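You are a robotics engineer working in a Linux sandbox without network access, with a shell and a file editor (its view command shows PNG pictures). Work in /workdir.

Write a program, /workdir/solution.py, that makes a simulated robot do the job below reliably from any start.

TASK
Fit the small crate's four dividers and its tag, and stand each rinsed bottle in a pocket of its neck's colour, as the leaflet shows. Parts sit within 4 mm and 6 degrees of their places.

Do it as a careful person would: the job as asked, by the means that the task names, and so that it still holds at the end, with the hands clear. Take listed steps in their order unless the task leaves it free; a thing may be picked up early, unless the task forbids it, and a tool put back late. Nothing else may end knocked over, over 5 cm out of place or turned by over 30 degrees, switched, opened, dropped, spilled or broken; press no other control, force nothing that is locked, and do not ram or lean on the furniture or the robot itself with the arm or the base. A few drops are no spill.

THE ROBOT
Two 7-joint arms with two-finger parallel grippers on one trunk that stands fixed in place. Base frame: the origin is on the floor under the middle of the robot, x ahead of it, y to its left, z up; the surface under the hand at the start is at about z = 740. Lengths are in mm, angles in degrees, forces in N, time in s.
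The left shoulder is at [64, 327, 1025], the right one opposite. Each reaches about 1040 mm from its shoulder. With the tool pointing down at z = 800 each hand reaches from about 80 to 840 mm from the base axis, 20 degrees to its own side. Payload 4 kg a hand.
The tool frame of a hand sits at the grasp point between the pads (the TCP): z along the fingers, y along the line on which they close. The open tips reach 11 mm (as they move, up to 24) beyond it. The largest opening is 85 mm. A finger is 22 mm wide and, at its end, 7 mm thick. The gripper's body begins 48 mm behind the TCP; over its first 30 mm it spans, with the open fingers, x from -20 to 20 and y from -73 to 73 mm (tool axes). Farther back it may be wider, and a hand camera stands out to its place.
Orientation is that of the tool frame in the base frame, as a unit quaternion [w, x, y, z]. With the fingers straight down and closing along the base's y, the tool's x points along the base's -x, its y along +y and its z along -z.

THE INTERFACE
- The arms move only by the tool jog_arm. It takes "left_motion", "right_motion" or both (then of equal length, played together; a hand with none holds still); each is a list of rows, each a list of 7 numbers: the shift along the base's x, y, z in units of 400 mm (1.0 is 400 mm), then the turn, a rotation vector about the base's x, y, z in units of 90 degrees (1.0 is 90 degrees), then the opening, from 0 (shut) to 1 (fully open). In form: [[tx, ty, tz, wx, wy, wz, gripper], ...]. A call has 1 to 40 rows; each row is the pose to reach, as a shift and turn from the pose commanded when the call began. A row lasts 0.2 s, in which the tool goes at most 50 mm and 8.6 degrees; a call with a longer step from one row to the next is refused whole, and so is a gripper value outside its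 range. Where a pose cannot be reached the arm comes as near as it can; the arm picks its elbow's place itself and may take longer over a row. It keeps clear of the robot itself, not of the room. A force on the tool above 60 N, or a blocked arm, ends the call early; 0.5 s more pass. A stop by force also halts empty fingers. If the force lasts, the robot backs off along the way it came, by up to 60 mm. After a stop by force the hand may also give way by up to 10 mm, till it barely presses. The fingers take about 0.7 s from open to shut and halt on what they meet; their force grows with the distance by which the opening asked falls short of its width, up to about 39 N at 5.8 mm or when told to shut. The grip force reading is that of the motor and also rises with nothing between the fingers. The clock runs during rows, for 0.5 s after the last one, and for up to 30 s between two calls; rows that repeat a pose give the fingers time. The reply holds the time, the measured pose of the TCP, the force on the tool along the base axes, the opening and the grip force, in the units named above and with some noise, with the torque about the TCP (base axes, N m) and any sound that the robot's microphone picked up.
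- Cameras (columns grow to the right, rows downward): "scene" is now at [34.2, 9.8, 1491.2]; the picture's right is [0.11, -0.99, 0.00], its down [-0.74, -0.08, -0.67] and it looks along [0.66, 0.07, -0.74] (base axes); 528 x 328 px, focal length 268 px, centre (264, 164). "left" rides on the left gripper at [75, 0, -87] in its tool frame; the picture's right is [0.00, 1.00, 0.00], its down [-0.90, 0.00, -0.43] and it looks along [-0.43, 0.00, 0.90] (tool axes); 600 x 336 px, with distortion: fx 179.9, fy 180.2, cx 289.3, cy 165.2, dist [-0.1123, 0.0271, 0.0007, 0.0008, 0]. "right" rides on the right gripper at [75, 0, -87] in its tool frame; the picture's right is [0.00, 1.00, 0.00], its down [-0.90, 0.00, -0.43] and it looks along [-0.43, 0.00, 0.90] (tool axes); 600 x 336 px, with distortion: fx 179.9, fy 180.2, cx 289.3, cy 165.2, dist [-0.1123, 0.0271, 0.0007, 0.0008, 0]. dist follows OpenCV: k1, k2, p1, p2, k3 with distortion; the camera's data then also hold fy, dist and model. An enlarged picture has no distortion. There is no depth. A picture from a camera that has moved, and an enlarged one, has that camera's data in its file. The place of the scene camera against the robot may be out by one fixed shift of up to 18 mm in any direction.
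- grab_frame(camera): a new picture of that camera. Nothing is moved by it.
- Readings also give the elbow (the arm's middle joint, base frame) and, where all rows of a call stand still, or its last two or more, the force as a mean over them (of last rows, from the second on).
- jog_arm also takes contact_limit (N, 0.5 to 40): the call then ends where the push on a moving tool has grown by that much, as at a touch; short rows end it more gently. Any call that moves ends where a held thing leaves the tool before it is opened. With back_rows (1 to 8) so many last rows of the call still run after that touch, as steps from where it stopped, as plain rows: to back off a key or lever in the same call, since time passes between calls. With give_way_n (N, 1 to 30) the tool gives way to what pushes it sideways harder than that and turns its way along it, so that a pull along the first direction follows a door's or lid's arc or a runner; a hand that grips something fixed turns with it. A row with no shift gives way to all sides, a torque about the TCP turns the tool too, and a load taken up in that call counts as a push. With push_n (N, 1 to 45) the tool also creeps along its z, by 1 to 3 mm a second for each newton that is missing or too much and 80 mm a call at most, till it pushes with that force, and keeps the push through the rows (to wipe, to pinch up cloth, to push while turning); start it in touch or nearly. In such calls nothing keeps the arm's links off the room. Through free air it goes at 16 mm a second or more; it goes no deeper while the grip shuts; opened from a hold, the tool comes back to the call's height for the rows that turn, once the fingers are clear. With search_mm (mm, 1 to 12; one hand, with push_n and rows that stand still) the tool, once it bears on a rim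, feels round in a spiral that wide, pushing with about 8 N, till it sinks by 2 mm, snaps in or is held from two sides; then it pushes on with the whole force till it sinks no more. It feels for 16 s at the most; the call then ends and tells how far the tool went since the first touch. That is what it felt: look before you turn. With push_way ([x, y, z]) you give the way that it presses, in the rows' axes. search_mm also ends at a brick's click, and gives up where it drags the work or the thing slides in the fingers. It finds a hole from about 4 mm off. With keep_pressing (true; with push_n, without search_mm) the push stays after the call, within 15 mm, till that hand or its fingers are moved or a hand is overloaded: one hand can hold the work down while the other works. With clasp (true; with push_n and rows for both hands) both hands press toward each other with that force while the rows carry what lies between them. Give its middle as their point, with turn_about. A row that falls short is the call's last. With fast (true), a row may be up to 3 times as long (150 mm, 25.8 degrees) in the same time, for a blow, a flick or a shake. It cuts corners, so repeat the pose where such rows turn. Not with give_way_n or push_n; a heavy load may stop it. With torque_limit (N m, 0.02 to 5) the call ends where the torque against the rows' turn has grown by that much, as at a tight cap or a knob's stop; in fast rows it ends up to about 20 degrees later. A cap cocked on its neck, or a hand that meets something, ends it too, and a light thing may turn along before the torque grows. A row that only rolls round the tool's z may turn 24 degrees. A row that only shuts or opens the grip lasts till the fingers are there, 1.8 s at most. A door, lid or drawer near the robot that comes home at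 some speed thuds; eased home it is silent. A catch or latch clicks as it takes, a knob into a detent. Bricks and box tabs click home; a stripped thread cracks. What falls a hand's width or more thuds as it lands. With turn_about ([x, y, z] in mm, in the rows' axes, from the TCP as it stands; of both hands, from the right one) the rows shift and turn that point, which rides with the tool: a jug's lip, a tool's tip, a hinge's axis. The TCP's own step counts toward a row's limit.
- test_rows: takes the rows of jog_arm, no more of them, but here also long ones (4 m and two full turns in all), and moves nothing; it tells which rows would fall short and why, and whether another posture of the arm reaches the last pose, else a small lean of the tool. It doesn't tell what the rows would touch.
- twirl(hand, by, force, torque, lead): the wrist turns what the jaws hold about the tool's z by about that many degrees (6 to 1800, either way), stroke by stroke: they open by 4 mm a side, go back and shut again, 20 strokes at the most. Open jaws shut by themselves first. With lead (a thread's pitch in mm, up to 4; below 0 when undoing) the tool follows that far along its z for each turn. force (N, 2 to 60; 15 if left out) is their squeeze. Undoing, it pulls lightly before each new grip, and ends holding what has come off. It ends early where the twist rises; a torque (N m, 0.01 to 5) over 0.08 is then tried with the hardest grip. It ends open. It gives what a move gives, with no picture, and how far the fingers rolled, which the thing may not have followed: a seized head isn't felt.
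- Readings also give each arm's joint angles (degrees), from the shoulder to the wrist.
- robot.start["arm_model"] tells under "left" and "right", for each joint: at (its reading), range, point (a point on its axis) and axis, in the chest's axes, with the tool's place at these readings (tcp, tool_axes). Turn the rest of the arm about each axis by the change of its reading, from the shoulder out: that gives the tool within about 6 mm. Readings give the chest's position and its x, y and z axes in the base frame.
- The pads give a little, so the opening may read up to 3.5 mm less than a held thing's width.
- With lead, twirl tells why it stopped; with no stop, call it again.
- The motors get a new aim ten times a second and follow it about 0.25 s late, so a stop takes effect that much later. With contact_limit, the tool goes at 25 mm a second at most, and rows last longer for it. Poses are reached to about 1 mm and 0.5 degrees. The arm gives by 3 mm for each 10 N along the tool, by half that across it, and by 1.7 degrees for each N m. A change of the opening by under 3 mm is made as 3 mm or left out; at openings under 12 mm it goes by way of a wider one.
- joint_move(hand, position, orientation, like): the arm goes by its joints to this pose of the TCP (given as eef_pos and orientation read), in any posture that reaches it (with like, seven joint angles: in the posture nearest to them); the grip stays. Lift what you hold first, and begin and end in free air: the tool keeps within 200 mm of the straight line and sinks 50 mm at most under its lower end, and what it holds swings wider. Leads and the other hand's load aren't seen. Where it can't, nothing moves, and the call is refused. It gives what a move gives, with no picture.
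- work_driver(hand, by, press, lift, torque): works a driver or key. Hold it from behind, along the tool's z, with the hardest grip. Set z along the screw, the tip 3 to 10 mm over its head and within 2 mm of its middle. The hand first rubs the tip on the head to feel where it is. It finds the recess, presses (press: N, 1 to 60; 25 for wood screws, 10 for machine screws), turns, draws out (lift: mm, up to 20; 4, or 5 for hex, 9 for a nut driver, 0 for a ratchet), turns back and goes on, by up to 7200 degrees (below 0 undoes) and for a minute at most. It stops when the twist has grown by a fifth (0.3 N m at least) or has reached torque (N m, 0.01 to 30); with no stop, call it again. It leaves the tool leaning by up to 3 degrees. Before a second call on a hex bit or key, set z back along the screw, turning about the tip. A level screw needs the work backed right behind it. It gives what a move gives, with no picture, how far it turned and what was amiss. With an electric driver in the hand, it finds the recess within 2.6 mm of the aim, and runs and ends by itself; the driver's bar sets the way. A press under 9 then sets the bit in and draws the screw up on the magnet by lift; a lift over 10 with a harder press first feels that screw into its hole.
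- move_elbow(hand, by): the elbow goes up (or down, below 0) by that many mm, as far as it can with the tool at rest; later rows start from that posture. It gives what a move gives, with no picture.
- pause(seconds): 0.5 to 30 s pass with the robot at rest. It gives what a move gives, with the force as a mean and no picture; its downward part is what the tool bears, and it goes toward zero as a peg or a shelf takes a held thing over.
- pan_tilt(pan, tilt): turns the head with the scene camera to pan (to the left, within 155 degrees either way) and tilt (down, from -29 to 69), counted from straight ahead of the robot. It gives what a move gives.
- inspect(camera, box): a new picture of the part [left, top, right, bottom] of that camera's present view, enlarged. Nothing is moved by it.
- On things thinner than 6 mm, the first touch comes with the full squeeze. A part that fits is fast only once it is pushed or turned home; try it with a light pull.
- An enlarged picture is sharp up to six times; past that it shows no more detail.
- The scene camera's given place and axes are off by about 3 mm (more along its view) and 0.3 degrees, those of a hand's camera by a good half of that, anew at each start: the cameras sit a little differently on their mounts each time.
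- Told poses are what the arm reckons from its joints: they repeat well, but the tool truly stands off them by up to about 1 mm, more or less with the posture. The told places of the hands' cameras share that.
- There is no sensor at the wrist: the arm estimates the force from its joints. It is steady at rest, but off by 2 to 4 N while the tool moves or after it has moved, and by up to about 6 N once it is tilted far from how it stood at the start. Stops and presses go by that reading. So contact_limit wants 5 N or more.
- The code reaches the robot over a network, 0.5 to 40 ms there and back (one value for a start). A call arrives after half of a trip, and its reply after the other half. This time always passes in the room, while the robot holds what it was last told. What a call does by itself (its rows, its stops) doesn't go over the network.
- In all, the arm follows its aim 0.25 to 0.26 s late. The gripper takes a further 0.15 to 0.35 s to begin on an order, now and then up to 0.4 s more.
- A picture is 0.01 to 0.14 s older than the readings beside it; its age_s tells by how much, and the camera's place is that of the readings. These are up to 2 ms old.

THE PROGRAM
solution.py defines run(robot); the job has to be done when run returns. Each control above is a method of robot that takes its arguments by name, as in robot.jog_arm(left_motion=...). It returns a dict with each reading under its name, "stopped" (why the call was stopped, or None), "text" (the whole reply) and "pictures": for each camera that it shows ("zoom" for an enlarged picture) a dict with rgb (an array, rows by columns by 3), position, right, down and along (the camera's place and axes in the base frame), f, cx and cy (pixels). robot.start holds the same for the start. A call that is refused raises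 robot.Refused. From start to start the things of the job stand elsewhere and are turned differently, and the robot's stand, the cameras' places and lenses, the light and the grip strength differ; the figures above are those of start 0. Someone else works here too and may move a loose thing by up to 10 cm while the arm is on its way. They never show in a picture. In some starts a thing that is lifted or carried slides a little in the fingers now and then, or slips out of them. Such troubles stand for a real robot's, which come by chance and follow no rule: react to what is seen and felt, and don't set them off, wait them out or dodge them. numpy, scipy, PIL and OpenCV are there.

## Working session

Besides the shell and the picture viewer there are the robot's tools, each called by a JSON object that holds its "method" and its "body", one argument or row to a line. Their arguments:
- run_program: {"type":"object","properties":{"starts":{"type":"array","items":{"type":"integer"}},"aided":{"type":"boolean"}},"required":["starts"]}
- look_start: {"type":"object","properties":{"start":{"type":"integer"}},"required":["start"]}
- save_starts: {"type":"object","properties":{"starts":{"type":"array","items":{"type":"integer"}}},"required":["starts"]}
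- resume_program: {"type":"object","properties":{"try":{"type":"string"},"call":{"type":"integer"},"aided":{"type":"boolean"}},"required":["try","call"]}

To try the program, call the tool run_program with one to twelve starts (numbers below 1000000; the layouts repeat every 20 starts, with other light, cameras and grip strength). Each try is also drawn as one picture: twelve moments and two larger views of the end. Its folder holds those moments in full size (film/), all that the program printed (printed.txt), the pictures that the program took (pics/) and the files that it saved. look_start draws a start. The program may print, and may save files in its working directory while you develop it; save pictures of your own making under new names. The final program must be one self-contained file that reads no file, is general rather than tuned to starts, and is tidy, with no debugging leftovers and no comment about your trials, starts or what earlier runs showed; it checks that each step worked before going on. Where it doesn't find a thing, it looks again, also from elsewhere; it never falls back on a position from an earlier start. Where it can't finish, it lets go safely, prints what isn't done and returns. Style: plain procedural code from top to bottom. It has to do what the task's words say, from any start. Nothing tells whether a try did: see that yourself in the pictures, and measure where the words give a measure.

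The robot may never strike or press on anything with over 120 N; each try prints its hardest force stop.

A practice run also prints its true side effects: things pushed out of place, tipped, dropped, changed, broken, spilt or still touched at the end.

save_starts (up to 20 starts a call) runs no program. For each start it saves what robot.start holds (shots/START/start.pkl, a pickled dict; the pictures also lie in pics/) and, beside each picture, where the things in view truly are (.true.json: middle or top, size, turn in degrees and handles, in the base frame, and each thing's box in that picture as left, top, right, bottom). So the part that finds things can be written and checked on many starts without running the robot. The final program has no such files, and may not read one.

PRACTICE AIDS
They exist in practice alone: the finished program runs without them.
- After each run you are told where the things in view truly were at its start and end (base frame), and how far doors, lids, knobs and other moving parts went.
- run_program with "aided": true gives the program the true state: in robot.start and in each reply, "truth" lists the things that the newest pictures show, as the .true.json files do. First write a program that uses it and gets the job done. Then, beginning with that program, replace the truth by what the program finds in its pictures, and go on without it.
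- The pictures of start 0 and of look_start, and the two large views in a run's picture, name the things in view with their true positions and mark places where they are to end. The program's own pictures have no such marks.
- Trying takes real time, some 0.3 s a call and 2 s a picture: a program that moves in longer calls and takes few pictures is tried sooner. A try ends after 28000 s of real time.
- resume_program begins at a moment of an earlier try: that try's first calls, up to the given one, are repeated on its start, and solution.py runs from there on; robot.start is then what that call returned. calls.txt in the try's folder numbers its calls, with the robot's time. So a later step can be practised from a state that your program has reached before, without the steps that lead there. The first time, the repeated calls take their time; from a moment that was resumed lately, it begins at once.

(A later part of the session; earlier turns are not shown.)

```bash
cd /workdir && cat src/c_see.py src/dev.py
```

```text
# ---------------------------------------------------------------------------- pictures

def project(view, points):
    """The pixels at which a picture shows points."""
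    d = np.asarray(points, float) - view["position"]
    depth = np.maximum(d @ view["along"], 1.0)
    x, y = d @ view["right"] / depth, d @ view["down"] / depth
    if view.get("dist") is not None:
        k1, k2, p1, p2, _ = view["dist"]
        r2 = x * x + y * y
        k = 1.0 + k1 * r2 + k2 * r2 * r2
        x, y = x * k + 2 * p1 * x * y + p2 * (r2 + 2 * x * x), y * k + p1 * (r2 + 2 * y * y) + 2 * p2 * x * y
    return np.stack([view["cx"] + view["f"] * x, view["cy"] + view.get("fy", view["f"]) * y], -1)


def picture(camera):
    return call("grab_frame", camera=camera)["pictures"][camera]


def enlarged(camera, whole, points, most=4.0):
    """A picture of the part of the whole view that holds the points."""
    size = np.array(whole["rgb"].shape[1::-1], float)
    pixels = np.clip(project(whole, points).reshape(-1, 2), 0.0, size)
    low, high = pixels.min(0), pixels.max(0)
    half = size / 2 * np.clip(((high - low) / size).max(), 1.0 / most, 0.9)
    middle = np.clip((low + high) / 2, half, size - half)
    box = [float(v) for v in (*(middle - half), *(middle + half))]
    return call("inspect", camera=camera, box=box)["pictures"]["zoom"]


def around(point, radius):
    return point + radius * np.vstack([np.eye(3), -np.eye(3)])


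def set_crate(place):
    W["crate"] = np.array(place, float)
    W["boxes"]["crate"] = W["crate"], CRATE_HALF, RIM
    for bottle in W["bottles"]:
        if "side" in bottle:
            bottle["foot"] = pocket(place, bottle["colour"], bottle["side"])


def begin_seeing():
    W.update(bottles=[], boxes={}, vacant=[], fitted=set(), left_bound=450.0, far_bound=900.0, stale=True)


def divider_is_in(length, offset):
    return (length, offset) in W["fitted"]




# ======== development hooks (aided runs only) ========
import pickle, time, os
D = {"truth": [], "log": [], "n": 0, "pics": True, "known": {}}
_call = call
np.set_printoptions(precision=1, suppress=True, linewidth=220)


def call(control, **a):
    r = _call(control, **a)
    D["n"] += 1
    if "truth" in r and r.get("pictures"):
        D["truth"] = r["truth"]
    if control in ("jog_arm", "joint_move"):
        h = a.get("hand") or ("left" if "left_motion" in a else "right")
        print(f"  #{D['n']} t={r['time']} {control[:3]} {h[0]} p={r[h+'_eef_pos']} F={r[h+'_contact_force']} M={r[h+'_moment']} o={r[h+'_opening']} q={np.round(r[h+'_joint angles']).astype(int).tolist()}",
              "lim" if "contact_limit" in a else "", (r["stopped"] or "")[:90])
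        extra = [l for l in r["text"].split("\n") if "sound" in l or "short" in l or "heard" in l]
        if extra: print("     TEXT", extra)
    return r


def log(kind, views, **more):
    if not D["pics"]:
        return
    D["log"].append(dict(kind=kind, n=D["n"], views=[{k: v for k, v in view.items() if k != "rgb"} for view in views],
                         calls=list(D["shots"][-len(views):]), truth=D["truth"], now={k: v for k, v in S["now"].items() if k not in ("pictures", "text", "arm_model", "truth")},
                         world=pickle.loads(pickle.dumps(W)), **pickle.loads(pickle.dumps(more))))
    pickle.dump(D["log"], open("looks.pkl", "wb"))


D["shots"] = []
_picture, _enlarged = picture, enlarged


def picture(camera):
    v = _picture(camera); D["shots"].append((D["n"], camera)); return v


def enlarged(camera, whole, points, most=4.0):
    keep = D["truth"]
    v = _enlarged(camera, whole, points, most); D["shots"].append((D["n"], "zoom"))
    D["truth"] = merged(keep, D["truth"])
    return v


def merged(a, b):
    out = {}
    for t in list(a) + list(b):
        out[(t["name"], tuple(np.round(np.array(t["centre"]) / 8)))] = t
    res = []
    for t in out.values():
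        if not any(u["name"] == t["name"] and np.linalg.norm(np.array(u["centre"]) - t["centre"]) < 12 for u in res):
            res.append(t)
    return res


def named(name):
    found = [t for t in D["truth"] if t["name"] == name]
    if name in ("small tub", "divider rack"):
        found = found or [t for t in S["robot"].start.get("truth", []) if t["name"] == name]
    return found


def true_crate(t):
    c = np.array(t["centre"], float) - 4.5 * yawed(t["yaw"])[:, 0]
    return np.array([c[0], c[1], t["yaw"]])


def true_bottle(t, tubyaw=None):
    colour = t["name"].split("-")[0]
    c = np.array(t["centre"], float)
    if t["tilt"] < 30:
        axis = UP
    else:
        base = tubyaw + 90
        axis = yawed(base if colour in ("pink", "purple") else base + 180)[:, 0]
    return {"colour": colour, "foot": c - 114.0 * axis, "axis": axis}


def survey():
    for hand in HANDS:
        go_home(hand)
    views, truth = [], []
    call("pan_tilt", pan=25.0, tilt=48.0)
    call("pause", seconds=0.5)
    whole = picture("scene"); views.append(whole); truth = merged(truth, D["truth"])
    cr = named("small crate")
    for corners in ([(250, 240), (600, 240), (250, 580), (600, 580)], [(550, 200), (900, 200), (550, 600), (900, 600)]):
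        views.append(enlarged("scene", whole, [(x, y, z) for x, y in corners for z in (760, 975)]))
    call("pan_tilt", pan=8.0, tilt=48.0)
    call("pause", seconds=0.5)
    whole = picture("scene"); views.append(whole); truth = merged(truth, D["truth"])
    D["truth"] = truth
    c = true_crate(named("small crate")[0])
    views.append(enlarged("scene", whole, placed(c, [(x, y, z) for x in (-175, 175) for y in (-105, 105) for z in (760, 900)])))
    tag = (named("long divider") + named("short divider"))
    rk = named("divider rack")
    if rk:
        rack = np.array([*rk[0]["centre"][:2], rk[0]["yaw"]], float)
    else:
        t = named("long divider")[0]
        rack = np.array([*(np.array(t["centre"]) - 34 * yawed(t["yaw"] + 90)[:, 0])[:2], t["yaw"]], float)
        rack = W["boxes"].get("rack", (rack,))[0]
    views.append(enlarged("scene", whole, placed(rack, [(x, y, z) for x in (-175, 175) for y in (-70, 70) for z in (740, 870)])))
    truth = merged(truth, D["truth"])
    call("pan_tilt", pan=-22.0, tilt=48.0)
    call("pause", seconds=0.5)
    whole = picture("scene"); views.append(whole); truth = merged(truth, D["truth"])
    D["truth"] = truth
    tb = named("small tub")[0]
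    tub = np.array([*tb["centre"][:2], tb["yaw"]], float)
    views.append(enlarged("scene", whole, placed(tub, [(x, y, z) for x in (-200, 200) for y in (-165, 165) for z in (740, 815)])))
    views.append(enlarged("scene", whole, around(np.array([tub[0] + 320, tub[1] + 50, 880]), 190)))
    truth = merged(truth, D["truth"])
    for hand in HANDS:
        views.append(picture(hand)); truth = merged(truth, D["truth"])
    D["truth"] = truth
    log("survey", views)
    W["bottles"] = []
    set_crate(c)
    W["boxes"]["rack"] = rack, RACK_HALF, RACK_FLOOR + DIVIDER_HEIGHT
    W["boxes"]["tub"] = tub, np.array([185.0, 149.0]), TUB_RIM
    W["plates"] = []
    W["fitted"] = set()
    for t in named("long divider") + named("short divider"):
        length = LONG if t["name"][0] == "l" else SHORT
        if box_distance(np.array(t["centre"], float), c, CRATE_HALF, RIM) < 0:
            W["fitted"].add((length, PITCH * round(((np.array(t["centre"]) - at_height(c, 0)) @ yawed(c[2]))[0] / PITCH)))
        elif t["tilt"] < 8:
            W["plates"].append({"length": length, "place": np.array([*t["centre"][:2], t["yaw"]], float)})
    if not W["plates"]:
        W["boxes"]["rack"] = rack, RACK_HALF, TABLE + 26.0
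    t = named("crate tag")
    W["tag"] = np.array([*t[0]["centre"][:2], t[0]["yaw"]], float) if t else None
    for t in truth:
        if t["name"].endswith("bottle"):
            b = true_bottle(t, tub[2])
            for side in (1, -1):
                if np.linalg.norm(b["foot"] - pocket(c, b["colour"], side)) < 20:
                    b["side"] = side
            W["bottles"].append(b)
    W["left_bound"] = max([W["left_bound"]] + [b["foot"][1] + 39.0 for b in W["bottles"]])
    W["far_bound"] = max([W["far_bound"], tub[0] + 400.0])
    W["stale"] = False
    print("SURVEY", W["crate"], len(W["plates"]), len(W["bottles"]), W["left_bound"], "reach", reach_left_over(W["crate"][None]))


def rest():
    call("pause", seconds=0.5)


def see_crate(hand):
    rest()
    whole = picture(hand); views = [whole]
    views.append(enlarged(hand, whole, placed(W["crate"], [(x, y, RIM) for x in (-150, 150) for y in (-90, 90)])))
    log("crate", views, hand=hand, load=(S["load"][hand] or {}).get("what"))
    c = true_crate(named("small crate")[0])
    print("CRATE", c, "change", c - W["crate"], [(t["name"], t["centre"], t.get("yaw"), t.get("tilt")) for t in D["truth"]
          if np.linalg.norm(np.array(t["centre"])[:2] - pose(hand)[0][:2]) < 25 and t["name"] != "marble"])
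    moved = np.linalg.norm((c - W["crate"])[:2])
    c[2] = W["crate"][2] + wrapped(c[2] - W["crate"][2])
    set_crate(c)
    if moved > 40 and S["load"][hand] is None:
        raise Setback("the crate has been moved")


def see_plate(hand, plate):
    rest()
    whole = picture(hand); views = [whole]
    top = RACK_FLOOR + DIVIDER_HEIGHT
    for end in (1, -1):
        views.append(enlarged(hand, whole, placed(plate["place"], [(end * x, y, top) for x in (0, plate["length"] / 2 + 15) for y in (-20, 20)])))
    log("plate", views, hand=hand, plate=plate)
    t = min(named("long divider" if plate["length"] == LONG else "short divider"), key=lambda t: np.linalg.norm(t["centre"][:2] - plate["place"][:2]))
    new = np.array([*t["centre"][:2], t["yaw"]], float)
    print("PLATE", new, "change", new - plate["place"], t["tilt"])
    if np.linalg.norm((new - plate["place"])[:2]) > 20:
        raise Setback("the divider has been moved")
    plate["place"] = new


def see_divider_in(hand, length, offset):
    g = groove(length, offset)
    t = min(named("long divider" if length == LONG else "short divider"), key=lambda t: np.linalg.norm(t["centre"][:2] - g[:2]))
    print("IN", t["centre"], t["yaw"], t["tilt"], "groove", g)
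    ok = np.linalg.norm(t["centre"] - at_height(g, 801)) < 4
    if ok:
        W["fitted"].add((length, offset))
    if not W["plates"]:
        W["boxes"]["rack"] = W["boxes"]["rack"][0], RACK_HALF, TABLE + 26.0
    return ok


def see_bottle(hand, bottle):
    rest()
    whole = picture(hand); views = [whole]
    heights = (30, 228) if not is_upright(bottle) else (189, 228)
    views.append(enlarged(hand, whole, np.vstack([around(bottle["foot"] + h * bottle["axis"], 40) for h in heights])))
    log("bottle", views, hand=hand, bottle=bottle)
    middle = bottle["foot"] + 114 * bottle["axis"]
    ts = named(bottle["colour"] + "-necked bottle")
    if not ts:
        raise Setback("the bottle is not to be seen")
    t = min(ts, key=lambda t: np.linalg.norm(t["centre"] - middle))
    change = t["centre"] - middle
    print("BOTTLE", bottle["colour"], t["centre"], t["yaw"], t["tilt"], "change", change)
    if np.linalg.norm(change) > 25 or (t["tilt"] < 30) != is_upright(bottle):
        raise Setback("the bottle has been moved")
    bottle["foot"] = bottle["foot"] + change


def see_tag(hand):
    rest()
    whole = picture(hand); views = [whole]
    views.append(enlarged(hand, whole, around(at_height(W["tag"], 800), 50)))
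    log("tag", views, hand=hand)
    t = named("crate tag")[0]
    new = np.array([*t["centre"][:2], t["yaw"]], float)
    print("TAG", new, "change", new - W["tag"], t["tilt"])
    if np.linalg.norm((new - W["tag"])[:2]) > 20:
        raise Setback("the tag has been moved")
    W["tag"] = new


_attempt = attempt


def attempt(what, step, *a):
    print("=====", what, "t", S["now"]["time"], "cpu", round(time.process_time()))
    return _attempt(what, step, *a)


_choose = choose


def choose(hand, routes, costs, width, spare=None, from_here=False):
    b = _choose(hand, routes, costs, width, spare, from_here)
    print("CHOOSE", hand, len(routes), "->", b[0], "cost", round(float(b[2]), 1), "prior", None if b[0] is None else round(float(costs[b[0]]), 1), b[1])
    return b


_run = run


def run(robot):
    _run(robot)
    if D["pics"]:
        survey()
```

```bash
cd /workdir && sed -n 1,420p src/e_steps.py
```

```text
# ---------------------------------------------------------------------------- taking and putting

def holding(hand):
    load = S["load"][hand]
    return load is not None and abs(opening(hand) - load["width"]) < max(1.5, 0.12 * load["width"])


def take(hand, what, grip, width):
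    """Creep the last bit to a grip pose, shut the fingers and check what is between them."""
    settle(hand, (grip[0] + 30.0 * unit(pose(hand)[0] - grip[0]), grip[1]))
    if feel(hand, grip):
        raise Setback(f"something is in the way of {what}")
    settle(hand, grip, steps=False)
    wide = S["grip"][hand]
    set_grip(hand, 0.0)
    S["load"][hand] = {"what": what, "width": width, "wide": wide, "trail": [pose(hand)]}
    if not holding(hand):
        raise Setback(f"{what} is not between the fingers")


def carry(hand, *poses, step=35.0):
    load = S["load"][hand]
    for goal in poses:
        move(hand, goal, step=step)
        load["trail"].append(goal)
        if not holding(hand):
            raise Setback(f"{load['what']} left the fingers")


def release(hand, away):
    """Open the fingers and draw them straight away."""
    set_grip(hand, S["load"][hand]["wide"])
    S["load"][hand] = None
    move(hand, shifted(hand, away), step=30.0)


def lower_in(hand, entry, depth, slack, nudges):
    """Lower the load from the entry pose by depth, or to a touch within slack of that.

    Where it lands on a rim instead, it is lifted and tried again a little to the side.
    """
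    for nudge in nudges:
        p, R = entry[0] + nudge, entry[1]
        settle(hand, (p, R))
        touched = feel(hand, (p - UP * 14.0, R), step=2.0) or feel(hand, (p - UP * depth, R))
        if not holding(hand):
            raise Setback(f"{S['load'][hand]['what']} left the fingers")
        if not touched or pose(hand)[0][2] < p[2] - depth + slack:
            return
        move(hand, (p + UP * 8.0, R), step=20.0)
    raise Setback(f"{S['load'][hand]['what']} does not go in")


def press_home(hand, what, top, R):
    """Press on a part's top edge with shut fingers and tell by the touch that it is down."""
    tips = np.array([[x, 0.0, TIP] for x in (-11.0, 11.0)]) @ R.T
    goal = top - tips[tips[:, 2].argmin()] * [0.0, 0.0, 1.0] - tips.mean(0) * [1.0, 1.0, 0.0]
    set_grip(hand, 0.0)
    move(hand, (at_height(goal, pose(hand)[0][2]), R))
    touched = feel(hand, (goal - UP * 7.0, R), limit=10.0, step=4.0)
    proud = pose(hand)[0][2] - goal[2]
    move(hand, shifted(hand, UP * 30.0))
    if not touched or proud > 3.5:
        raise Setback(f"{what} is not seated")


# ---------------------------------------------------------------------------- bringing the crate into reach

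def reach_left_over(crates):
    """For rows of crate places: how much of the arms' reach is left at the hardest job."""
    middle, along = crates[:, 0] + 1j * crates[:, 1], np.exp(1j * np.radians(crates[:, 2]))

    def left_over(hand, spot, height, lean, tilts):
        shoulder, tilts = S["arm"][hand]["shoulder"], np.radians(tilts)[:, None]
        wrist = spot + lean * WRIST_BACK * np.sin(tilts)
        rise_of_wrist = height + WRIST_BACK * np.cos(tilts) - shoulder[2]
        span = np.hypot(abs(wrist - complex(*shoulder[:2])), rise_of_wrist)
        return np.minimum(WRIST_REACH - span, W["left_bound"] - 75.0 - wrist.imag).max(0)

    left = [left_over("left", middle + offset * along, PLATE_CARRY, along * lean, PLATE_TILTS)
            for offset, lean in ((0.0, 1.0), (-PITCH, 1j), (PITCH, 1j))]
    for corner in (1.5 + 0.5j, 1.5 - 0.5j, -1.5 + 0.5j, -1.5 - 0.5j):
        spot = middle + corner * PITCH * along
        inward = complex(*S["arm"]["left"]["shoulder"][:2]) - spot
        left.append(left_over("left", spot, BOTTLE_CARRY, inward / abs(inward), [BOTTLE_TILTS[-1] - 5.0]))
    left.append(np.maximum(*[left_over(hand, middle + HOLDER_X * along, TAG_CARRY, along, TAG_TILTS)
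                             for hand in HANDS]))
    return np.min(left, axis=0)


def room_for_crate(crates):
    """For rows of crate places: how far its outline keeps from the other things and the table's ends."""
    edge = np.linspace(-1.0, 1.0, 9)
    outline = np.concatenate([edge * CRATE_HALF[0] + side * 1j * CRATE_HALF[1] for side in (1, -1)]
                             + [side * CRATE_HALF[0] + 1j * edge[1:-1] * CRATE_HALF[1] for side in (1, -1)])
    flat = (crates[:, :1] + 1j * crates[:, 1:2]) + outline * np.exp(1j * np.radians(crates[:, 2:]))
    points = np.stack([flat.real, flat.imag, np.full(flat.shape, TABLE + 20.0)], -1)
    gap = wall_distance(points) - 30.0
    for name, box in W["boxes"].items():
        if name != "crate":
            gap = np.minimum(gap, box_distance(points, *box))
    for bottle in W["bottles"]:
        gap = np.minimum(gap, bottle_distance(points, bottle))
    return gap.min(1)


def better_crate_places():
    """Places to which the crate can be slid and where the jobs are in reach, with their costs."""
    crate = W["crate"]
    changes = np.array(list(itertools.product(range(-200, 21, 10), range(-160, 161, 20), range(-105, 106, 15))))
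    left = reach_left_over(crate + changes)
    useful = left > reach_left_over(crate[None])[0] + 10.0
    changes, left = changes[useful], left[useful]
    way = np.min([room_for_crate(crate + f * changes) for f in np.linspace(0.125, 1.0, 8)], axis=0, initial=99.0)
    costs = (np.hypot(changes[:, 0], changes[:, 1]) / 20.0 + abs(changes[:, 2]) / 10.0
             + 2.0 * np.maximum(0.0, 25.0 - left) + np.maximum(0.0, 30.0 - way))
    fit = np.flatnonzero(way > min(12.0, room_for_crate(crate[None])[0]))
    fit = fit[np.argsort(costs[fit])[:6]]
    return crate + changes[fit], costs[fit]


def wall_grip(crate, spot, yaw, lift=0.0):
    return placed(crate, [*spot, RIM - 4.0 + lift]), pointing(crate[2] + yaw)


def bring_crate_into_reach():
    """Where some job in the crate would be out of reach, take it by a wall and slide it nearer."""
    if any("side" in bottle for bottle in W["bottles"]) or reach_left_over(W["crate"][None])[0] >= 0.0:
        return
    crate = W["crate"]
    spots = [((x * PITCH, y * WALL_MIDDLE), yaw) for x in (-1.5, -0.5, 0.5, 1.5) for y in (1, -1) for yaw in (0, 180)]
    options, routes, costs = [], [], []
    for (goal, cost), (spot, yaw) in itertools.product(zip(*better_crate_places()), spots):
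        options.append((goal, spot, yaw))
        routes.append([wall_grip(crate, spot, yaw, 140.0)]
                      + [wall_grip(crate + f * (goal - crate), spot, yaw) for f in np.linspace(0.0, 1.0, 5)]
                      + [wall_grip(goal, spot, yaw, 60.0)])
        costs.append(cost + abs(spot[0]) / 10.0)
    if not routes:
        return
    goal, spot, yaw = options[begin_route("left", "the crate's wall", routes, costs, 36.0)]
    see_crate("left")
    crate = W["crate"]
    move("left", wall_grip(crate, spot, yaw, 50.0))
    take("left", "the crate's wall", wall_grip(crate, spot, yaw), WALL_THICK)
    S["load"]["left"]["trail"] = []
    move("left", wall_grip(crate, spot, yaw, 6.0))
    goal[2] = crate[2] + wrapped(goal[2] - crate[2])
    count = math.ceil(max(np.hypot(*(goal - crate)[:2]) / 10.0, abs(goal[2] - crate[2]) / 3.5))
    slide = [wall_grip(crate + k / count * (goal - crate), spot, yaw, 6.0) for k in range(1, count + 1)]
    stopped = send("left", slide + [wall_grip(goal, spot, yaw, lift) for lift in (6.0, 3.0, 0.0)], contact_limit=20.0)
    release("left", UP * 140.0)
    if stopped:
        raise Setback("the crate met something while it was slid")
    set_crate(goal)
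    see_crate("left")


# ---------------------------------------------------------------------------- the dividers

def groove(length, offset):
    """Where a divider belongs: x, y and yaw."""
    x, y, _ = placed(W["crate"], [offset, 0.0, 0.0])
    return np.array([x, y, W["crate"][2] + (0.0 if length == LONG else 90.0)])


def along_line(place, z, yaw, tilt):
    """The tool over a plate's middle and in its plane, turned the way that is nearer to yaw."""
    return at_height(place, z), pointing(place[2] + 180.0 * round((yaw - place[2]) / 180.0), tilt)


def plate_route(plate, target, yaws, tilt, height):
    """Look, over the rack, grip, lifted, carried, over the groove, lowered."""
    lowest = FLOOR + PLATE_GRIP if plate["length"] == LONG else FLOOR + DIVIDER_HEIGHT + TIP + 6.0
    return ([along_line(plate["place"], RACK_FLOOR + DIVIDER_HEIGHT + 155.0, yaws[0], 0.0)]
            + [along_line(plate["place"], z, yaws[0], tilt)
               for z in (RACK_FLOOR + PLATE_GRIP + 50.0, RACK_FLOOR + PLATE_GRIP, height)]
            + [along_line(target, z, yaws[1], tilt) for z in (height, PLATE_CARRY, lowest)])


def plate_cost(routes, length):
    """What speaks against routes for the divider that hangs from the hand."""
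    P, R = sampled([route[3:6] for route in routes])
    along = np.cross(R[..., 1], UP)
    points = np.stack([P + t * along - UP * drop for t in np.linspace(-length / 2, length / 2, 11)
                       for drop in (0.0, 50.0, PLATE_GRIP)], -2)
    return penalty(clearance(points, 3.0, None).min(1), 6.0, 30.0)


def fit_divider(length, offset):
    what = "the long divider" if length == LONG else "a short divider"
    bring_crate_into_reach()
    if divider_is_in(length, offset):
        return
    target = groove(length, offset)
    options = [(plate, (plate["place"][2] + first, target[2] + second), tilt, height)
               for plate in W["plates"] if plate["length"] == length
               for first in (0.0, 180.0) for second in (0.0, 180.0)
               for tilt in PLATE_TILTS for height in (PLATE_CARRY, PLATE_CARRY + 112.0)
               if abs(wrapped(plate["place"][2] + first - target[2] - second)) < 150.0]
    if not options:
        raise Setback(f"{what} is not in the rack")
    routes = [plate_route(option[0], target, *option[1:]) for option in options]
    costs = plate_cost(routes, length) + [abs(tilt) / 2.0 + (height - PLATE_CARRY) / 8.0 for _, _, tilt, height in options]
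    plate, yaws, tilt, height = options[begin_route("left", what, routes, costs, PLATE_OPENING)]

    see_plate("left", plate)
    route = plate_route(plate, target, yaws, tilt, height)
    move("left", route[1])
    take("left", what, route[2], THICK - 0.3)
    carry("left", *route[3:6])
    W["plates"] = [one for one in W["plates"] if one is not plate]

    see_crate("left")
    target = groove(length, offset)
    entry = along_line(target, RIM + PLATE_GRIP + 10.0, yaws[1], tilt)
    nudges = np.array(NUDGES) @ yawed(target[2]).T
    lower_in("left", entry, entry[0][2] - route[6][0][2] + (3.0 if length == LONG else 0.0), 22.0, nudges)
    release("left", UP * (FLOOR + DIVIDER_HEIGHT + TIP + 25.0 - pose("left")[0][2]))
    press_home("left", what, at_height(target, FLOOR + DIVIDER_HEIGHT), entry[1])
    move("left", route[5])
    see_crate("left")
    if not see_divider_in("left", length, offset):
        raise Setback(f"{what} is not in its grooves")


# ---------------------------------------------------------------------------- the bottles

def level_path(start, goal, spare):
    """The corners of a level path for a carried bottle, round those that stand."""
    shoulder = S["arm"]["left"]["shoulder"][:2]
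    ends = np.array([start[:2], goal[:2]])
    grid = np.mgrid[220:900:40, -300:600:40].reshape(2, -1).T
    out = np.linalg.norm(grid - shoulder, axis=1)
    usable = ((out > 260.0) & (out < np.linalg.norm(ends - shoulder, axis=1).max())
              & (grid[:, 0] < ends[:, 0].max() + 30.0) & (grid[:, 1] < W["left_bound"] - 110.0))
    nodes = np.vstack([ends, grid[usable]])
    gap = np.full((len(nodes), len(nodes)), 999.0)
    for bottle in W["bottles"]:
        if bottle is not spare and is_upright(bottle):
            gap = np.minimum(gap, segment_distance(bottle["foot"][:2], nodes[:, None], nodes[None]))
    cost = (np.linalg.norm(nodes[:, None] - nodes[None], axis=-1) + 60.0
            + 10.0 * penalty(gap, 56.0, 68.0) + 4.0 * np.maximum(0.0, 90.0 - gap))
    total, before = dijkstra(cost, indices=1, return_predecessors=True)
    if total[0] > 10.0 * UNFIT:
        raise Setback("the bottles leave no way through")
    path = [0]
    while path[-1] != 1:
        path.append(before[path[-1]])
    return nodes[path]


def delivery(corners, target, yaws, tilt):
    """The poses along a level path, turning evenly from one yaw to the other, and down to the target."""
    run = np.cumsum([0.0, *np.linalg.norm(np.diff(corners, axis=0), axis=1)])
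    turned = yaws[0] + wrapped(yaws[1] - yaws[0]) * run / max(run[-1], 1.0)
    return ([(at_height(corner, BOTTLE_CARRY), pointing(yaw, tilt)) for corner, yaw in zip(corners, turned)]
            + [(target + UP * COLLAR_GRIP, pointing(turned[-1], tilt))])


def outward(point):
    return heading(point - S["arm"]["left"]["shoulder"])


def take_by_collar(bottle, target, yaws, strictness):
    """Take an upright bottle so that it can go on to the target; return the yaws and tilt for that."""
    what = f"the {bottle['colour']} bottle"
    corners = level_path(bottle["foot"], target, bottle)
    options, routes, costs = [], [], []
    for first, second, tilt in itertools.product(yaws, (0, -25, 25, -50, 50, -80, 80), BOTTLE_TILTS):
        p, R = bottle["foot"] + COLLAR_GRIP * bottle["axis"], pointing(first, tilt)
        options.append(((first, outward(target) + second), tilt))
        routes.append([(p - 75.0 * R[:, 2], R), (p, R)] + delivery(corners, target, *options[-1]))
        costs.append(tilt / 3.0 + abs(second) / 20.0 + strictness * abs(first - yaws[0]))
    chosen = options[begin_route("left", what, routes, costs, COLLAR_OPENING, bottle)]
    see_bottle("left", bottle)
    take("left", what, (bottle["foot"] + COLLAR_GRIP * bottle["axis"], pose("left")[1]), 2 * COLLAR_RADIUS + 1.6)
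    S["load"]["left"].update(bottle=bottle, tilt=chosen[1])
    return chosen


def bottle_cost(routes, bottle):
    """What speaks against routes for the bottle that the hand holds by its body."""
    P, R = sampled([route[2:] for route in routes])
    axes = np.array([route[1][1].T @ bottle["axis"] for route in routes])
    heights = np.array([20.0, 60.0, 100.0, 140.0, 180.0, 215.0]) - BODY_GRIP
    points = P[..., None, :] + heights[:, None] * np.einsum("nkij,nj->nki", R, axes)[..., None, :]
    gap = np.minimum(clearance(points, BOTTLE_RADIUS, bottle), low_clearance(points, BOTTLE_RADIUS))
    return penalty(gap.min(1), 8.0, 25.0)


def upending_route(bottle, side, spot, yaw):
    """Look, grip, lifted and held out upright, for a lying bottle."""
    p, across = bottle["foot"] + BODY_GRIP * bottle["axis"], np.cross(UP, bottle["axis"])
    off_middle = np.dot(p - at_height(W["boxes"]["tub"][0], p[2]), across)
    lean = 0.12 * np.sign(off_middle) if 80.0 < abs(off_middle) < 170.0 else 0.0     # away from the tub's wall
    R = frame(lean * across - UP, side * bottle["axis"])
    return [(p - 150.0 * R[:, 2] + 20.0 * R[:, 0], R), (p - BODY_SHORT * R[:, 2], R), (at_height(p, HAND_OVER), R),
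            (at_height(spot, HAND_OVER), frame(yawed(yaw)[:, 0], side * UP))]


def hold_out_upright(bottle):
    """The right hand takes a lying bottle and holds it out upright; return the yaw of its fingers."""
    what = f"the lying {bottle['colour']} bottle"
    options = list(itertools.product((1, -1), itertools.product((380, 450, 520), (-40, -110, -180, -250)), (70, 90, 110)))
    routes = [upending_route(bottle, *option) for option in options]
    spans = [wrist_span("left", at_height(spot, BOTTLE_CARRY), pointing(yaw - 90.0, 12.0)) for _, spot, yaw in options]
    costs = (bottle_cost(routes, bottle) + penalty(WRIST_REACH + 20.0 - np.array(spans), 0.0, 70.0)
             + [8.0 * (side < 0) for side, _, _ in options])
    routes = [route + [(route[-1][0] - 100.0 * route[-1][1][:, 2], route[-1][1])] for route in routes]
    side, spot, yaw = options[begin_route("right", what, routes, costs, BODY_OPENING, bottle)]

    see_bottle("right", bottle)
    route = upending_route(bottle, side, spot, yaw)
    move("right", (route[1][0] - 70.0 * route[1][1][:, 2], route[1][1]))
    take("right", what, route[1], 2 * BOTTLE_RADIUS)
    carry("right", *route[2:])
    p, R = pose("right")
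    bottle["axis"] = side * R[:, 0]
    bottle["foot"] = p + BODY_SHORT * R[:, 2] - BODY_GRIP * bottle["axis"]
    return yaw


def set_bottle_down(target, R, nudges):
    """Lower the bottle that the left hand holds over the target until it stands, and let go."""
    entry = at_height(target, RIM + COLLAR_GRIP + 6.0), R
    lower_in("left", entry, entry[0][2] - target[2] - COLLAR_GRIP + 8.0, 34.0, nudges)
    release("left", UP * 70.0)


def crate_bottle(colour, rank):
    """Stand a bottle in the far (rank 0) or the near (rank 1) pocket of its colour."""
    bring_crate_into_reach()
    sides = sorted((1, -1), key=lambda side: -np.linalg.norm(pocket(W["crate"], colour, side) - S["arm"]["left"]["shoulder"]))
    mine = [bottle for bottle in W["bottles"] if bottle["colour"] == colour]
    free = [side for side in sides if all(bottle.get("side") != side for bottle in mine)]
    if len(free) < 2 - rank:
        return
    waiting = sorted((bottle for bottle in mine if "side" not in bottle), key=is_upright)
    if not waiting:
        raise Setback(f"no {colour} bottle is to be seen")
    bottle, side = waiting[-1], free[0]
    target = pocket(W["crate"], colour, side)

    if is_upright(bottle):
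        yaws = outward(bottle["foot"]) + np.array([0, -25, 25, -50, 50, -80, 80])
        yaws, tilt = take_by_collar(bottle, target, yaws, 0.05)
        W["vacant"].append(bottle["foot"])
    else:
        rise("left")
        if np.linalg.norm(pose("left")[0][:2] - S["arm"]["right"]["shoulder"][:2]) < 650.0:
            go_home("left")
        yaws = hold_out_upright(bottle) - 90.0 + np.array([0, -12, 12])
        yaws, tilt = take_by_collar(bottle, target, yaws, 1.5)
        S["load"]["right"]["wide"] = FULL_OPENING
        release("right", -100.0 * pose("right")[1][:, 2])
    carry("left", *delivery(level_path(pose("left")[0], target, bottle), target, yaws, tilt)[:-1])

    see_crate("left")
    target = pocket(W["crate"], colour, side)
    set_bottle_down(target, pointing(yaws[1], tilt), 2.5 * np.array(NUDGES) @ yawed(W["crate"][2]).T)
    bottle.update(foot=target, axis=UP)
    see_bottle("left", bottle)
    if np.linalg.norm(bottle["foot"] - target) > 16.0:
        raise Setback(f"the {colour} bottle does not stand in its pocket")
    bottle["side"] = side
    go_home("right")


# ---------------------------------------------------------------------------- the tag

def edge_grip(place, z, toward, tilt):
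    """The tool at the tag's edges, its fingers leaning toward that heading; under 0 the camera is behind."""
    yaw = place[2] + 90.0 + 180.0 * round((toward - place[2] - 90.0) / 180.0)
    return at_height(place, z) - 3.0 * yawed(yaw)[:, 0], pointing(yaw + 180.0 * (tilt < 0), tilt)


def holder():
    x, y, _ = placed(W["crate"], [HOLDER_X, 0.0, 0.0])
    return np.array([x, y, W["crate"][2] + 90.0])


def tag_route(toward, tilt):
    """Look, grip, lifted, beside the crate, over the holder, lowered."""
    p, R = edge_grip(W["tag"], RACK_FLOOR + TAG_GRIP, toward, tilt)
    over = edge_grip(holder(), TAG_CARRY, W["crate"][2] + 180.0, tilt)
    return [(p - 90.0 * R[:, 2], R), (p, R), (at_height(p, CLUTTER_TOP + 50.0), R),
            (at_height(over[0], CLUTTER_TOP + 50.0) + 30.0 * yawed(W["crate"][2])[:, 0], over[1]),
            over, (at_height(over[0], HOLDER_FLOOR + TAG_GRIP + 5.0), over[1])]


def fit_tag():
    what = "the tag"
    if W["tag"] is None:
        raise Setback("the tag is not to be seen")
    if np.linalg.norm(W["tag"][:2] - holder()[:2]) < 15.0:
        return
    for hand in HANDS:
        go_home(hand)
    options = [(W["tag"][2] + turn, sign * tilt) for turn in (90.0, -90.0) for sign in (-1, 1) for tilt in TAG_TILTS
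               if abs(wrapped(W["tag"][2] + turn - W["crate"][2] - 180.0)) < 150.0]
    routes = [tag_route(*option) for option in options]
    routes = [route[:2] + [within_reach_of_either(goal) for goal in route[2:4]] + route[4:] for route in routes]
    costs = [abs(tilt) / 4.0 for _, tilt in options]
    hand = min(HANDS, key=lambda hand: choose(hand, routes, costs, TAG_OPENING)[2])
    toward, tilt = options[begin_route(hand, what, routes, costs, TAG_OPENING)]

    see_tag(hand)
    route = tag_route(toward, tilt)
    take(hand, what, route[1], TAG_WIDTH)
    carry(hand, *[within_reach(hand, *goal) for goal in route[2:4]], route[4])

    see_crate(hand)
    entry = edge_grip(holder(), HOLDER_TOP + TAG_GRIP + 6.0, W["crate"][2] + 180.0, tilt)
    nudges = np.array(NUDGES) @ yawed(holder()[2]).T
    lower_in(hand, entry, entry[0][2] - route[5][0][2], 10.0, 0.7 * nudges)
    release(hand, UP * 40.0)
    press_home(hand, what, at_height(holder(), HOLDER_FLOOR + TAG_HEIGHT), entry[1])
    W["tag"] = holder()
```

```bash
cd /workdir && sed -n 420,490p src/e_steps.py; cat pics.py st1.py dv.py mont.py lay.py; cat fake.py
```

```text
def within_reach_of_either(goal):
    return min((within_reach(hand, *goal) for hand in HANDS), key=lambda near: np.linalg.norm(near[0] - goal[0]))


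# ---------------------------------------------------------------------------- the job

def put_back(hand):
    """Return what the hand holds to where it came from, or stand a bottle on the table."""
    load = S["load"][hand]
    if "bottle" in load and W["vacant"]:
        target = W["vacant"][-1]
        yaws = heading(np.cross(pose(hand)[1][:, 1], -UP)), outward(target)
        move(hand, (at_height(pose(hand)[0], BOTTLE_CARRY), pose(hand)[1]))
        route = delivery(level_path(pose(hand)[0], target, load["bottle"]), target, yaws, load["tilt"])
        carry(hand, *route[1:-1])
        feel(hand, (route[-1][0] - UP * 8.0, route[-1][1]))
    elif load["trail"]:
        move(hand, *load["trail"][:0:-1], step=30.0)
        feel(hand, load["trail"][0])


def clear_hands():
    """Leave both hands empty and out of the way, whatever went before."""
    for hand in HANDS:
        steps = [put_back] if holding(hand) and not (hand == "left" and holding("right")) else []
        if S["load"][hand] is not None:
            steps.append(lambda hand: release(hand, UP * 60.0))
        for step in steps + [go_home]:
            try:
                step(hand)
            except (Setback, S["robot"].Refused) as trouble:
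                print(f"While clearing the {hand} hand: {trouble}")


def attempt(what, step, *arguments):
    """Do a step; after a setback, clear the hands, look at everything anew and try again."""
    for _ in range(4):
        try:
            if W["stale"]:
                survey()
            step(*arguments)
            return True
        except (Setback, S["robot"].Refused) as trouble:
            print(f"Setback with {what}: {trouble}")
            clear_hands()
            W["stale"] = True
    return False


def run(robot):
    S.update(robot=robot, now=robot.start, load=dict.fromkeys(HANDS), grip=dict.fromkeys(HANDS, FULL_OPENING),
             arm={hand: read_arm_model(robot.start, hand) for hand in HANDS})
    begin_seeing()
    clear_hands()
    steps = [("the long divider", fit_divider, LONG, 0.0)]
    steps += [(f"short divider {k + 1}", fit_divider, SHORT, (k - 1) * PITCH) for k in range(3)]
    steps += [(f"{colour} bottle {rank + 1}", crate_bottle, colour, rank) for colour in COLOURS for rank in (0, 1)]
    steps += [("the tag", fit_tag)]
    undone = [step[0] for step in steps if not attempt(*step)]
    clear_hands()
    print("Not done: " + ", ".join(undone) if undone else "The dividers, the bottles and the tag are in the crate.")
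import pickle,glob,os,cv2,numpy as np
def looks(run,kind=None):
    L=pickle.load(open(run+'/looks.pkl','rb'))
    files=sorted(glob.glob(run+'/pics/*.png'),key=lambda f:int(os.path.basename(f).split('_')[0]))[3:]
    k=0
    for i,l in enumerate(L):
        l['files']=files[k:k+len(l['views'])]; k+=len(l['views']); l['run']=run; l['i']=i
        assert all(f.endswith(c[1]+'.png') for f,c in zip(l['files'],l['calls'])),(run,i)
    return [l for l in L if kind in (None,l['kind'])]
def views(l):
    return [dict(v,rgb=cv2.imread(f)[...,::-1].copy()) for v,f in zip(l['views'],l['files'])]
import pickle,glob,sys,numpy as np
from lib0 import quat2R
np.set_printoptions(precision=1,suppress=True,linewidth=200)
for f in sorted(sum([glob.glob(f'runs/{a}*/looks.pkl') for a in sys.argv[1:]],[])):
    L=pickle.load(open(f,'rb')); print(f)
    for k,l in enumerate(L):
        if l['kind']=='crate' and l['load'] and 'bottle' in l['load']:
            p=np.array(l['now']['left_eef_pos']); R=quat2R(l['now']['left_orientation'])
            t=min([t for t in l['truth'] if 'bottle' in t['name']],key=lambda t:np.linalg.norm(t['centre']-p+[0,0,100]))
            y=R[:,1]; x=np.cross(y,[0,0,-1.]); d=t['centre']-p
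            s=f"{l['load']:20s} tooltilt {np.degrees(np.arccos(-R[2,2])):4.0f} off x {d@x:5.1f} y {d@y:5.1f} z {d[2]:6.1f} tilt {t['tilt']} open {l['now']['left_opening']} grip {l['now']['left_grasp_force']}"
            if k+1<len(L) and L[k+1]['kind']=='bottle':
                n=L[k+1]; t=min([t for t in n['truth'] if 'bottle' in t['name']],key=lambda t:np.linalg.norm(t['centre']-p+[0,0,230])); d=t['centre']-n['bottle']['foot']
                s+=f"  final x {d@x:5.1f} y {d@y:5.1f}"
            print('  ',s)
import numpy as np, cv2, json
from lib0 import *
np.set_printoptions(precision=2,suppress=True,linewidth=200)
def load(p):
    c={k:(np.array(v) if isinstance(v,list) else v) for k,v in json.load(open(p+'.json')).items()}
    c['rgb']=cv2.imread(p+'.png')[...,::-1].copy(); return c
def rect(c,o,e1,e2,a,b,res,tick=10):
    A=np.arange(a[0],a[1],res); B=np.arange(b[1],b[0],-res)
    X=o+A[None,:,None]*e1+B[:,None,None]*e2
    uv=proj(c,X.reshape(-1,3)).reshape(len(B),len(A),2).astype(np.float32)-0.5
    im=cv2.remap(c['rgb'][...,::-1].copy(),uv[...,0],uv[...,1],cv2.INTER_CUBIC)
    for t in np.arange(np.ceil(a[0]/tick)*tick,a[1],tick):
        x=int(round((t-a[0])/res)); im[::4,min(x,im.shape[1]-1)]=255; cv2.putText(im,f'{t:g}',(x+1,10),0,0.35,(0,255,255),1)
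    for t in np.arange(np.ceil(b[0]/tick)*tick,b[1],tick):
        y=int(round((b[1]-t)/res)); im[min(y,im.shape[0]-1),::4]=255; cv2.putText(im,f'{t:g}',(1,y-1),0,0.35,(0,255,255),1)
    return im
def tile(ims,ncol):
    H=max(i.shape[0] for i in ims); W=max(i.shape[1] for i in ims)
    nrow=-(-len(ims)//ncol); M=np.zeros((nrow*H,ncol*W,3),np.uint8)
    for k,im in enumerate(ims): M[k//ncol*H:k//ncol*H+im.shape[0],k%ncol*W:k%ncol*W+im.shape[1]]=im
    return M
import sys, cv2, numpy as np
out=sys.argv[1]; ncol=int(sys.argv[2]); sc=float(sys.argv[3]); fs=sys.argv[4:]
ims=[]
for f in fs:
    im=cv2.imread(f); im=cv2.resize(im,None,fx=sc,fy=sc,interpolation=cv2.INTER_CUBIC if sc>=1 else cv2.INTER_AREA)
    cv2.putText(im,f.split('/')[-1][:-4],(3,14),0,0.5,(0,255,255),1); ims.append(im)
H=max(i.shape[0] for i in ims); W=max(i.shape[1] for i in ims)
nrow=-(-len(ims)//ncol); M=np.zeros((nrow*H,ncol*W,3),np.uint8)
for k,im in enumerate(ims): M[k//ncol*H:k//ncol*H+im.shape[0],k%ncol*W:k%ncol*W+im.shape[1]]=im
cv2.imwrite(out,M)
import json,glob,pickle,numpy as np
def things(i):
    out={}
    for f in sorted(glob.glob(f'shots/{i}/pics/*.true.json')):
        for t in json.load(open(f))['things']:
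            out[(t['name'],tuple(t['centre']))]=t
    return list(out.values())
if __name__=='__main__':
  for i in range(20):
    T=things(i); s=f'{i:2d} '
    g=lambda n:[t for t in T if t['name']==n]
    for n,l in (('small crate','C'),('divider rack','R'),('small tub','T'),('leaflet','L')):
        for t in g(n)[:1]: s+=f"{l}({t['centre'][0]:.0f},{t['centre'][1]:.0f},{t['yaw']:.0f}) "
    for t in T:
        if 'bottle' in t['name'] and t['tilt']<10: s+=f"{t['name'][:2]}({t['centre'][0]:.0f},{t['centre'][1]:.0f}) "
    print(s)
  st=pickle.load(open('shots/0/start.pkl','rb')); print(st.keys()); print(st['arm_model']['left']); print(st['text'])
"""Kinematic stand-in for the robot: checks planning on the saved layouts."""
import sys, pickle, importlib.util, numpy as np, io, contextlib, time
from scipy.spatial.transform import Rotation
import lay
def loadsol(path='solution.py'):
    sp=importlib.util.spec_from_file_location('sol',path); m=importlib.util.module_from_spec(sp); sp.loader.exec_module(m); return m
class Refused(Exception): pass
class Fake:
    Refused=Refused
    def __init__(s,m,i,shift=None):
        s.m=m; s.start=pickle.load(open(f'shots/{i}/start.pkl','rb')); s.t=0.
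        s.q={h:np.array(s.start[h+'_joint angles']) for h in m.HANDS}; s.o={h:85. for h in m.HANDS}
        s.held={h:None for h in m.HANDS}; s.T=[]; s.maxy=0; s.notes=[]
        T=lay.things(i); tub=[t for t in T if t['name']=='small tub'][0]
        for t in T:
            if 'yaw' not in t: continue
            R=m.yawed(t['yaw'])
            if 'bottle' in t['name'] and t['tilt']>30:
                ax=m.yawed(tub['yaw']+(90 if t['name'][0]=='p' else 270))[:,0]; R=m.frame(ax,m.UP)
            s.T.append(dict(name=t['name'],p=np.array(t['centre'],float),R=R))
        if shift: shift(s.T)
    def pose(s,h):
        p,R,_,_=s.m.forward(h,s.q[h]); return p[0],R[0]
    def reply(s,stopped=None):
        r={'stopped':stopped,'time':round(s.t,1),'text':''}
        for h in s.m.HANDS:
            p,R=s.pose(h); x,y,z,w=Rotation.from_matrix(R).as_quat()
            r.update({h+'_eef_pos':np.round(p,1).tolist(),h+'_orientation':[w,x,y,z],h+'_joint angles':s.q[h].tolist(),h+'_opening':s.o[h],h+'_contact_force':0,h+'_moment':0})
        return r
    def follow(s,h):
        p,R=s.pose(h); pts,rad=s.m.arm_balls(h,s.q[h],s.o[h]); s.maxy=max(s.maxy,(pts[0,:,1]+rad).max())
        for t,dp,dR in s.held[h] or []: t['p']=p+R@dp; t['R']=R@dR
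    def jog_arm(s,left_motion=None,right_motion=None,contact_limit=None):
        h='left' if left_motion else 'right'; rows=np.array(left_motion or right_motion); m=s.m
        assert len(rows)<=40,len(rows)
        p0,R0=s.pose(h); last=(p0,R0); s.t+=.5
        for row in rows:
            p,R=p0+row[:3]*400,m.turn_by(row[3:6]*90)@R0
            d=np.linalg.norm(p-last[0]); a=np.linalg.norm(m.turn_between(last[1],R))
            assert d<=50 and a<=8.6,(d,a)
            s.t+=max(.2,d/25 if contact_limit else 0)
            q,miss=m.inverse(h,p[None],R[None],s.q[h][None],8); s.q[h]=q[0]; last=(p,R)
            if miss[0]>3: s.notes.append(f'miss {h} {miss[0]:.0f} at {p.round()}')
            s.follow(h)
        g=rows[-1,6]*85; p,R=s.pose(h)
        if g>1:
            if abs(g-s.o[h])>1: s.t+=1
            s.o[h]=g
            if s.held[h]:
                t=s.held[h][0][0]; s.held[h]=None
                if not any(s.held[k] and s.held[k][0][0] is t for k in s.held):
                    c=[u for u in s.T if u['name']=='small crate'][0]
                    if 'divider' in t['name']: t['p'][2]=801
                    if 'tag' in t['name']: t['p'][2]=852.5
                    if 'bottle' in t['name'] and t['R'][2,2]>.9: t['p'][2]=860
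        elif s.o[h]>0 and not s.held[h]:
            s.t+=1; s.o[h]=0.
            for t in s.T:
                l=t['R'].T@(p-t['p']); n=t['name']; w=None
                if 'bottle' in n and np.hypot(l[0],l[1])<8 and abs(l[2])<114: w=37.6 if l[2]>70 else 58.5
                if 'divider' in n and 'rack' not in n and abs(l[0])<40 and abs(l[1])<5 and 0<l[2]<60: w=2.7
                if 'tag' in n and np.hypot(l[0],l[1])<8 and 0<l[2]<42: w=50.2
                if n=='small crate' and abs(abs(l[1])-75)<5 and abs(l[0])<130 and l[2]<62: w=13.
                if w:
                    ts=[t]+([u for u in s.T if 'divider' in u['name'] and np.linalg.norm((u['p']-t['p'])[:2])<85] if w==13. else [])
                    s.held[h]=[(u,R.T@(u['p']-p),R.T@u['R']) for u in ts]; s.o[h]=w; break
        if contact_limit==10.0:
            s.q[h]=m.inverse(h,(p+m.UP*7)[None],R[None],s.q[h][None],8)[0][0]; return s.reply('touch')
        return s.reply()
    def joint_move(s,hand,position,orientation,like):
        a=s.q[hand].copy(); b=np.array(like); s.t+=1+abs(a-b).max()/20
        for f in np.linspace(0,1,12): s.q[hand]=a+f*(b-a); s.follow(hand)
        return s.reply()
    def pause(s,seconds): s.t+=seconds+.5; return s.reply()
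    def pan_tilt(s,**k): s.t+=1.3; return s.reply()
    def truth(s):
        return [dict(name=t['name'],centre=np.round(t['p'],1).tolist(),yaw=s.m.heading(t['R'][:,0]),tilt=float(np.degrees(np.arccos(np.clip(t['R'][2,2],-1,1))))) for t in s.T]
    def grab_frame(s,camera): return {'pictures':{camera:s.start['pictures'][camera]},'truth':s.truth()}
    def inspect(s,camera,box): return {'pictures':{'zoom':s.start['pictures'][camera]},'truth':s.truth()}
def one(i,path='solution.py',shift=None):
    m=loadsol(path); m.D['pics']=False; f=Fake(m,i,shift); out=io.StringIO(); t0=time.process_time()
    try:
        with contextlib.redirect_stdout(out): m.run(f)
    except Exception as e:
        import traceback; out.write(traceback.format_exc())
    txt=out.getvalue(); open(f'v/fake{i}.txt','w').write(txt); L=txt.strip().split('\n')
    costs=[l.split('cost ')[1].split()[0].split('.')[0] for l in L if l.startswith('CHOOSE')]
    print(i,f"t={f.t:.0f} cpu={time.process_time()-t0:.0f} maxy={f.maxy:.0f}/{m.W['left_bound']:.0f}",[l.split('reach')[1] for l in L if l.startswith('SURVEY')][:1],'costs',' '.join(costs),'|',L[-1][:90],flush=True)
    for l in sorted(set([l for l in L if l.startswith(('Setback','While'))]))[:6]+f.notes[:3]: print('     ',l[:150])
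if __name__=='__main__':
    for i in (map(int,sys.argv[1:]) if sys.argv[1:] else range(20)): one(i)
```

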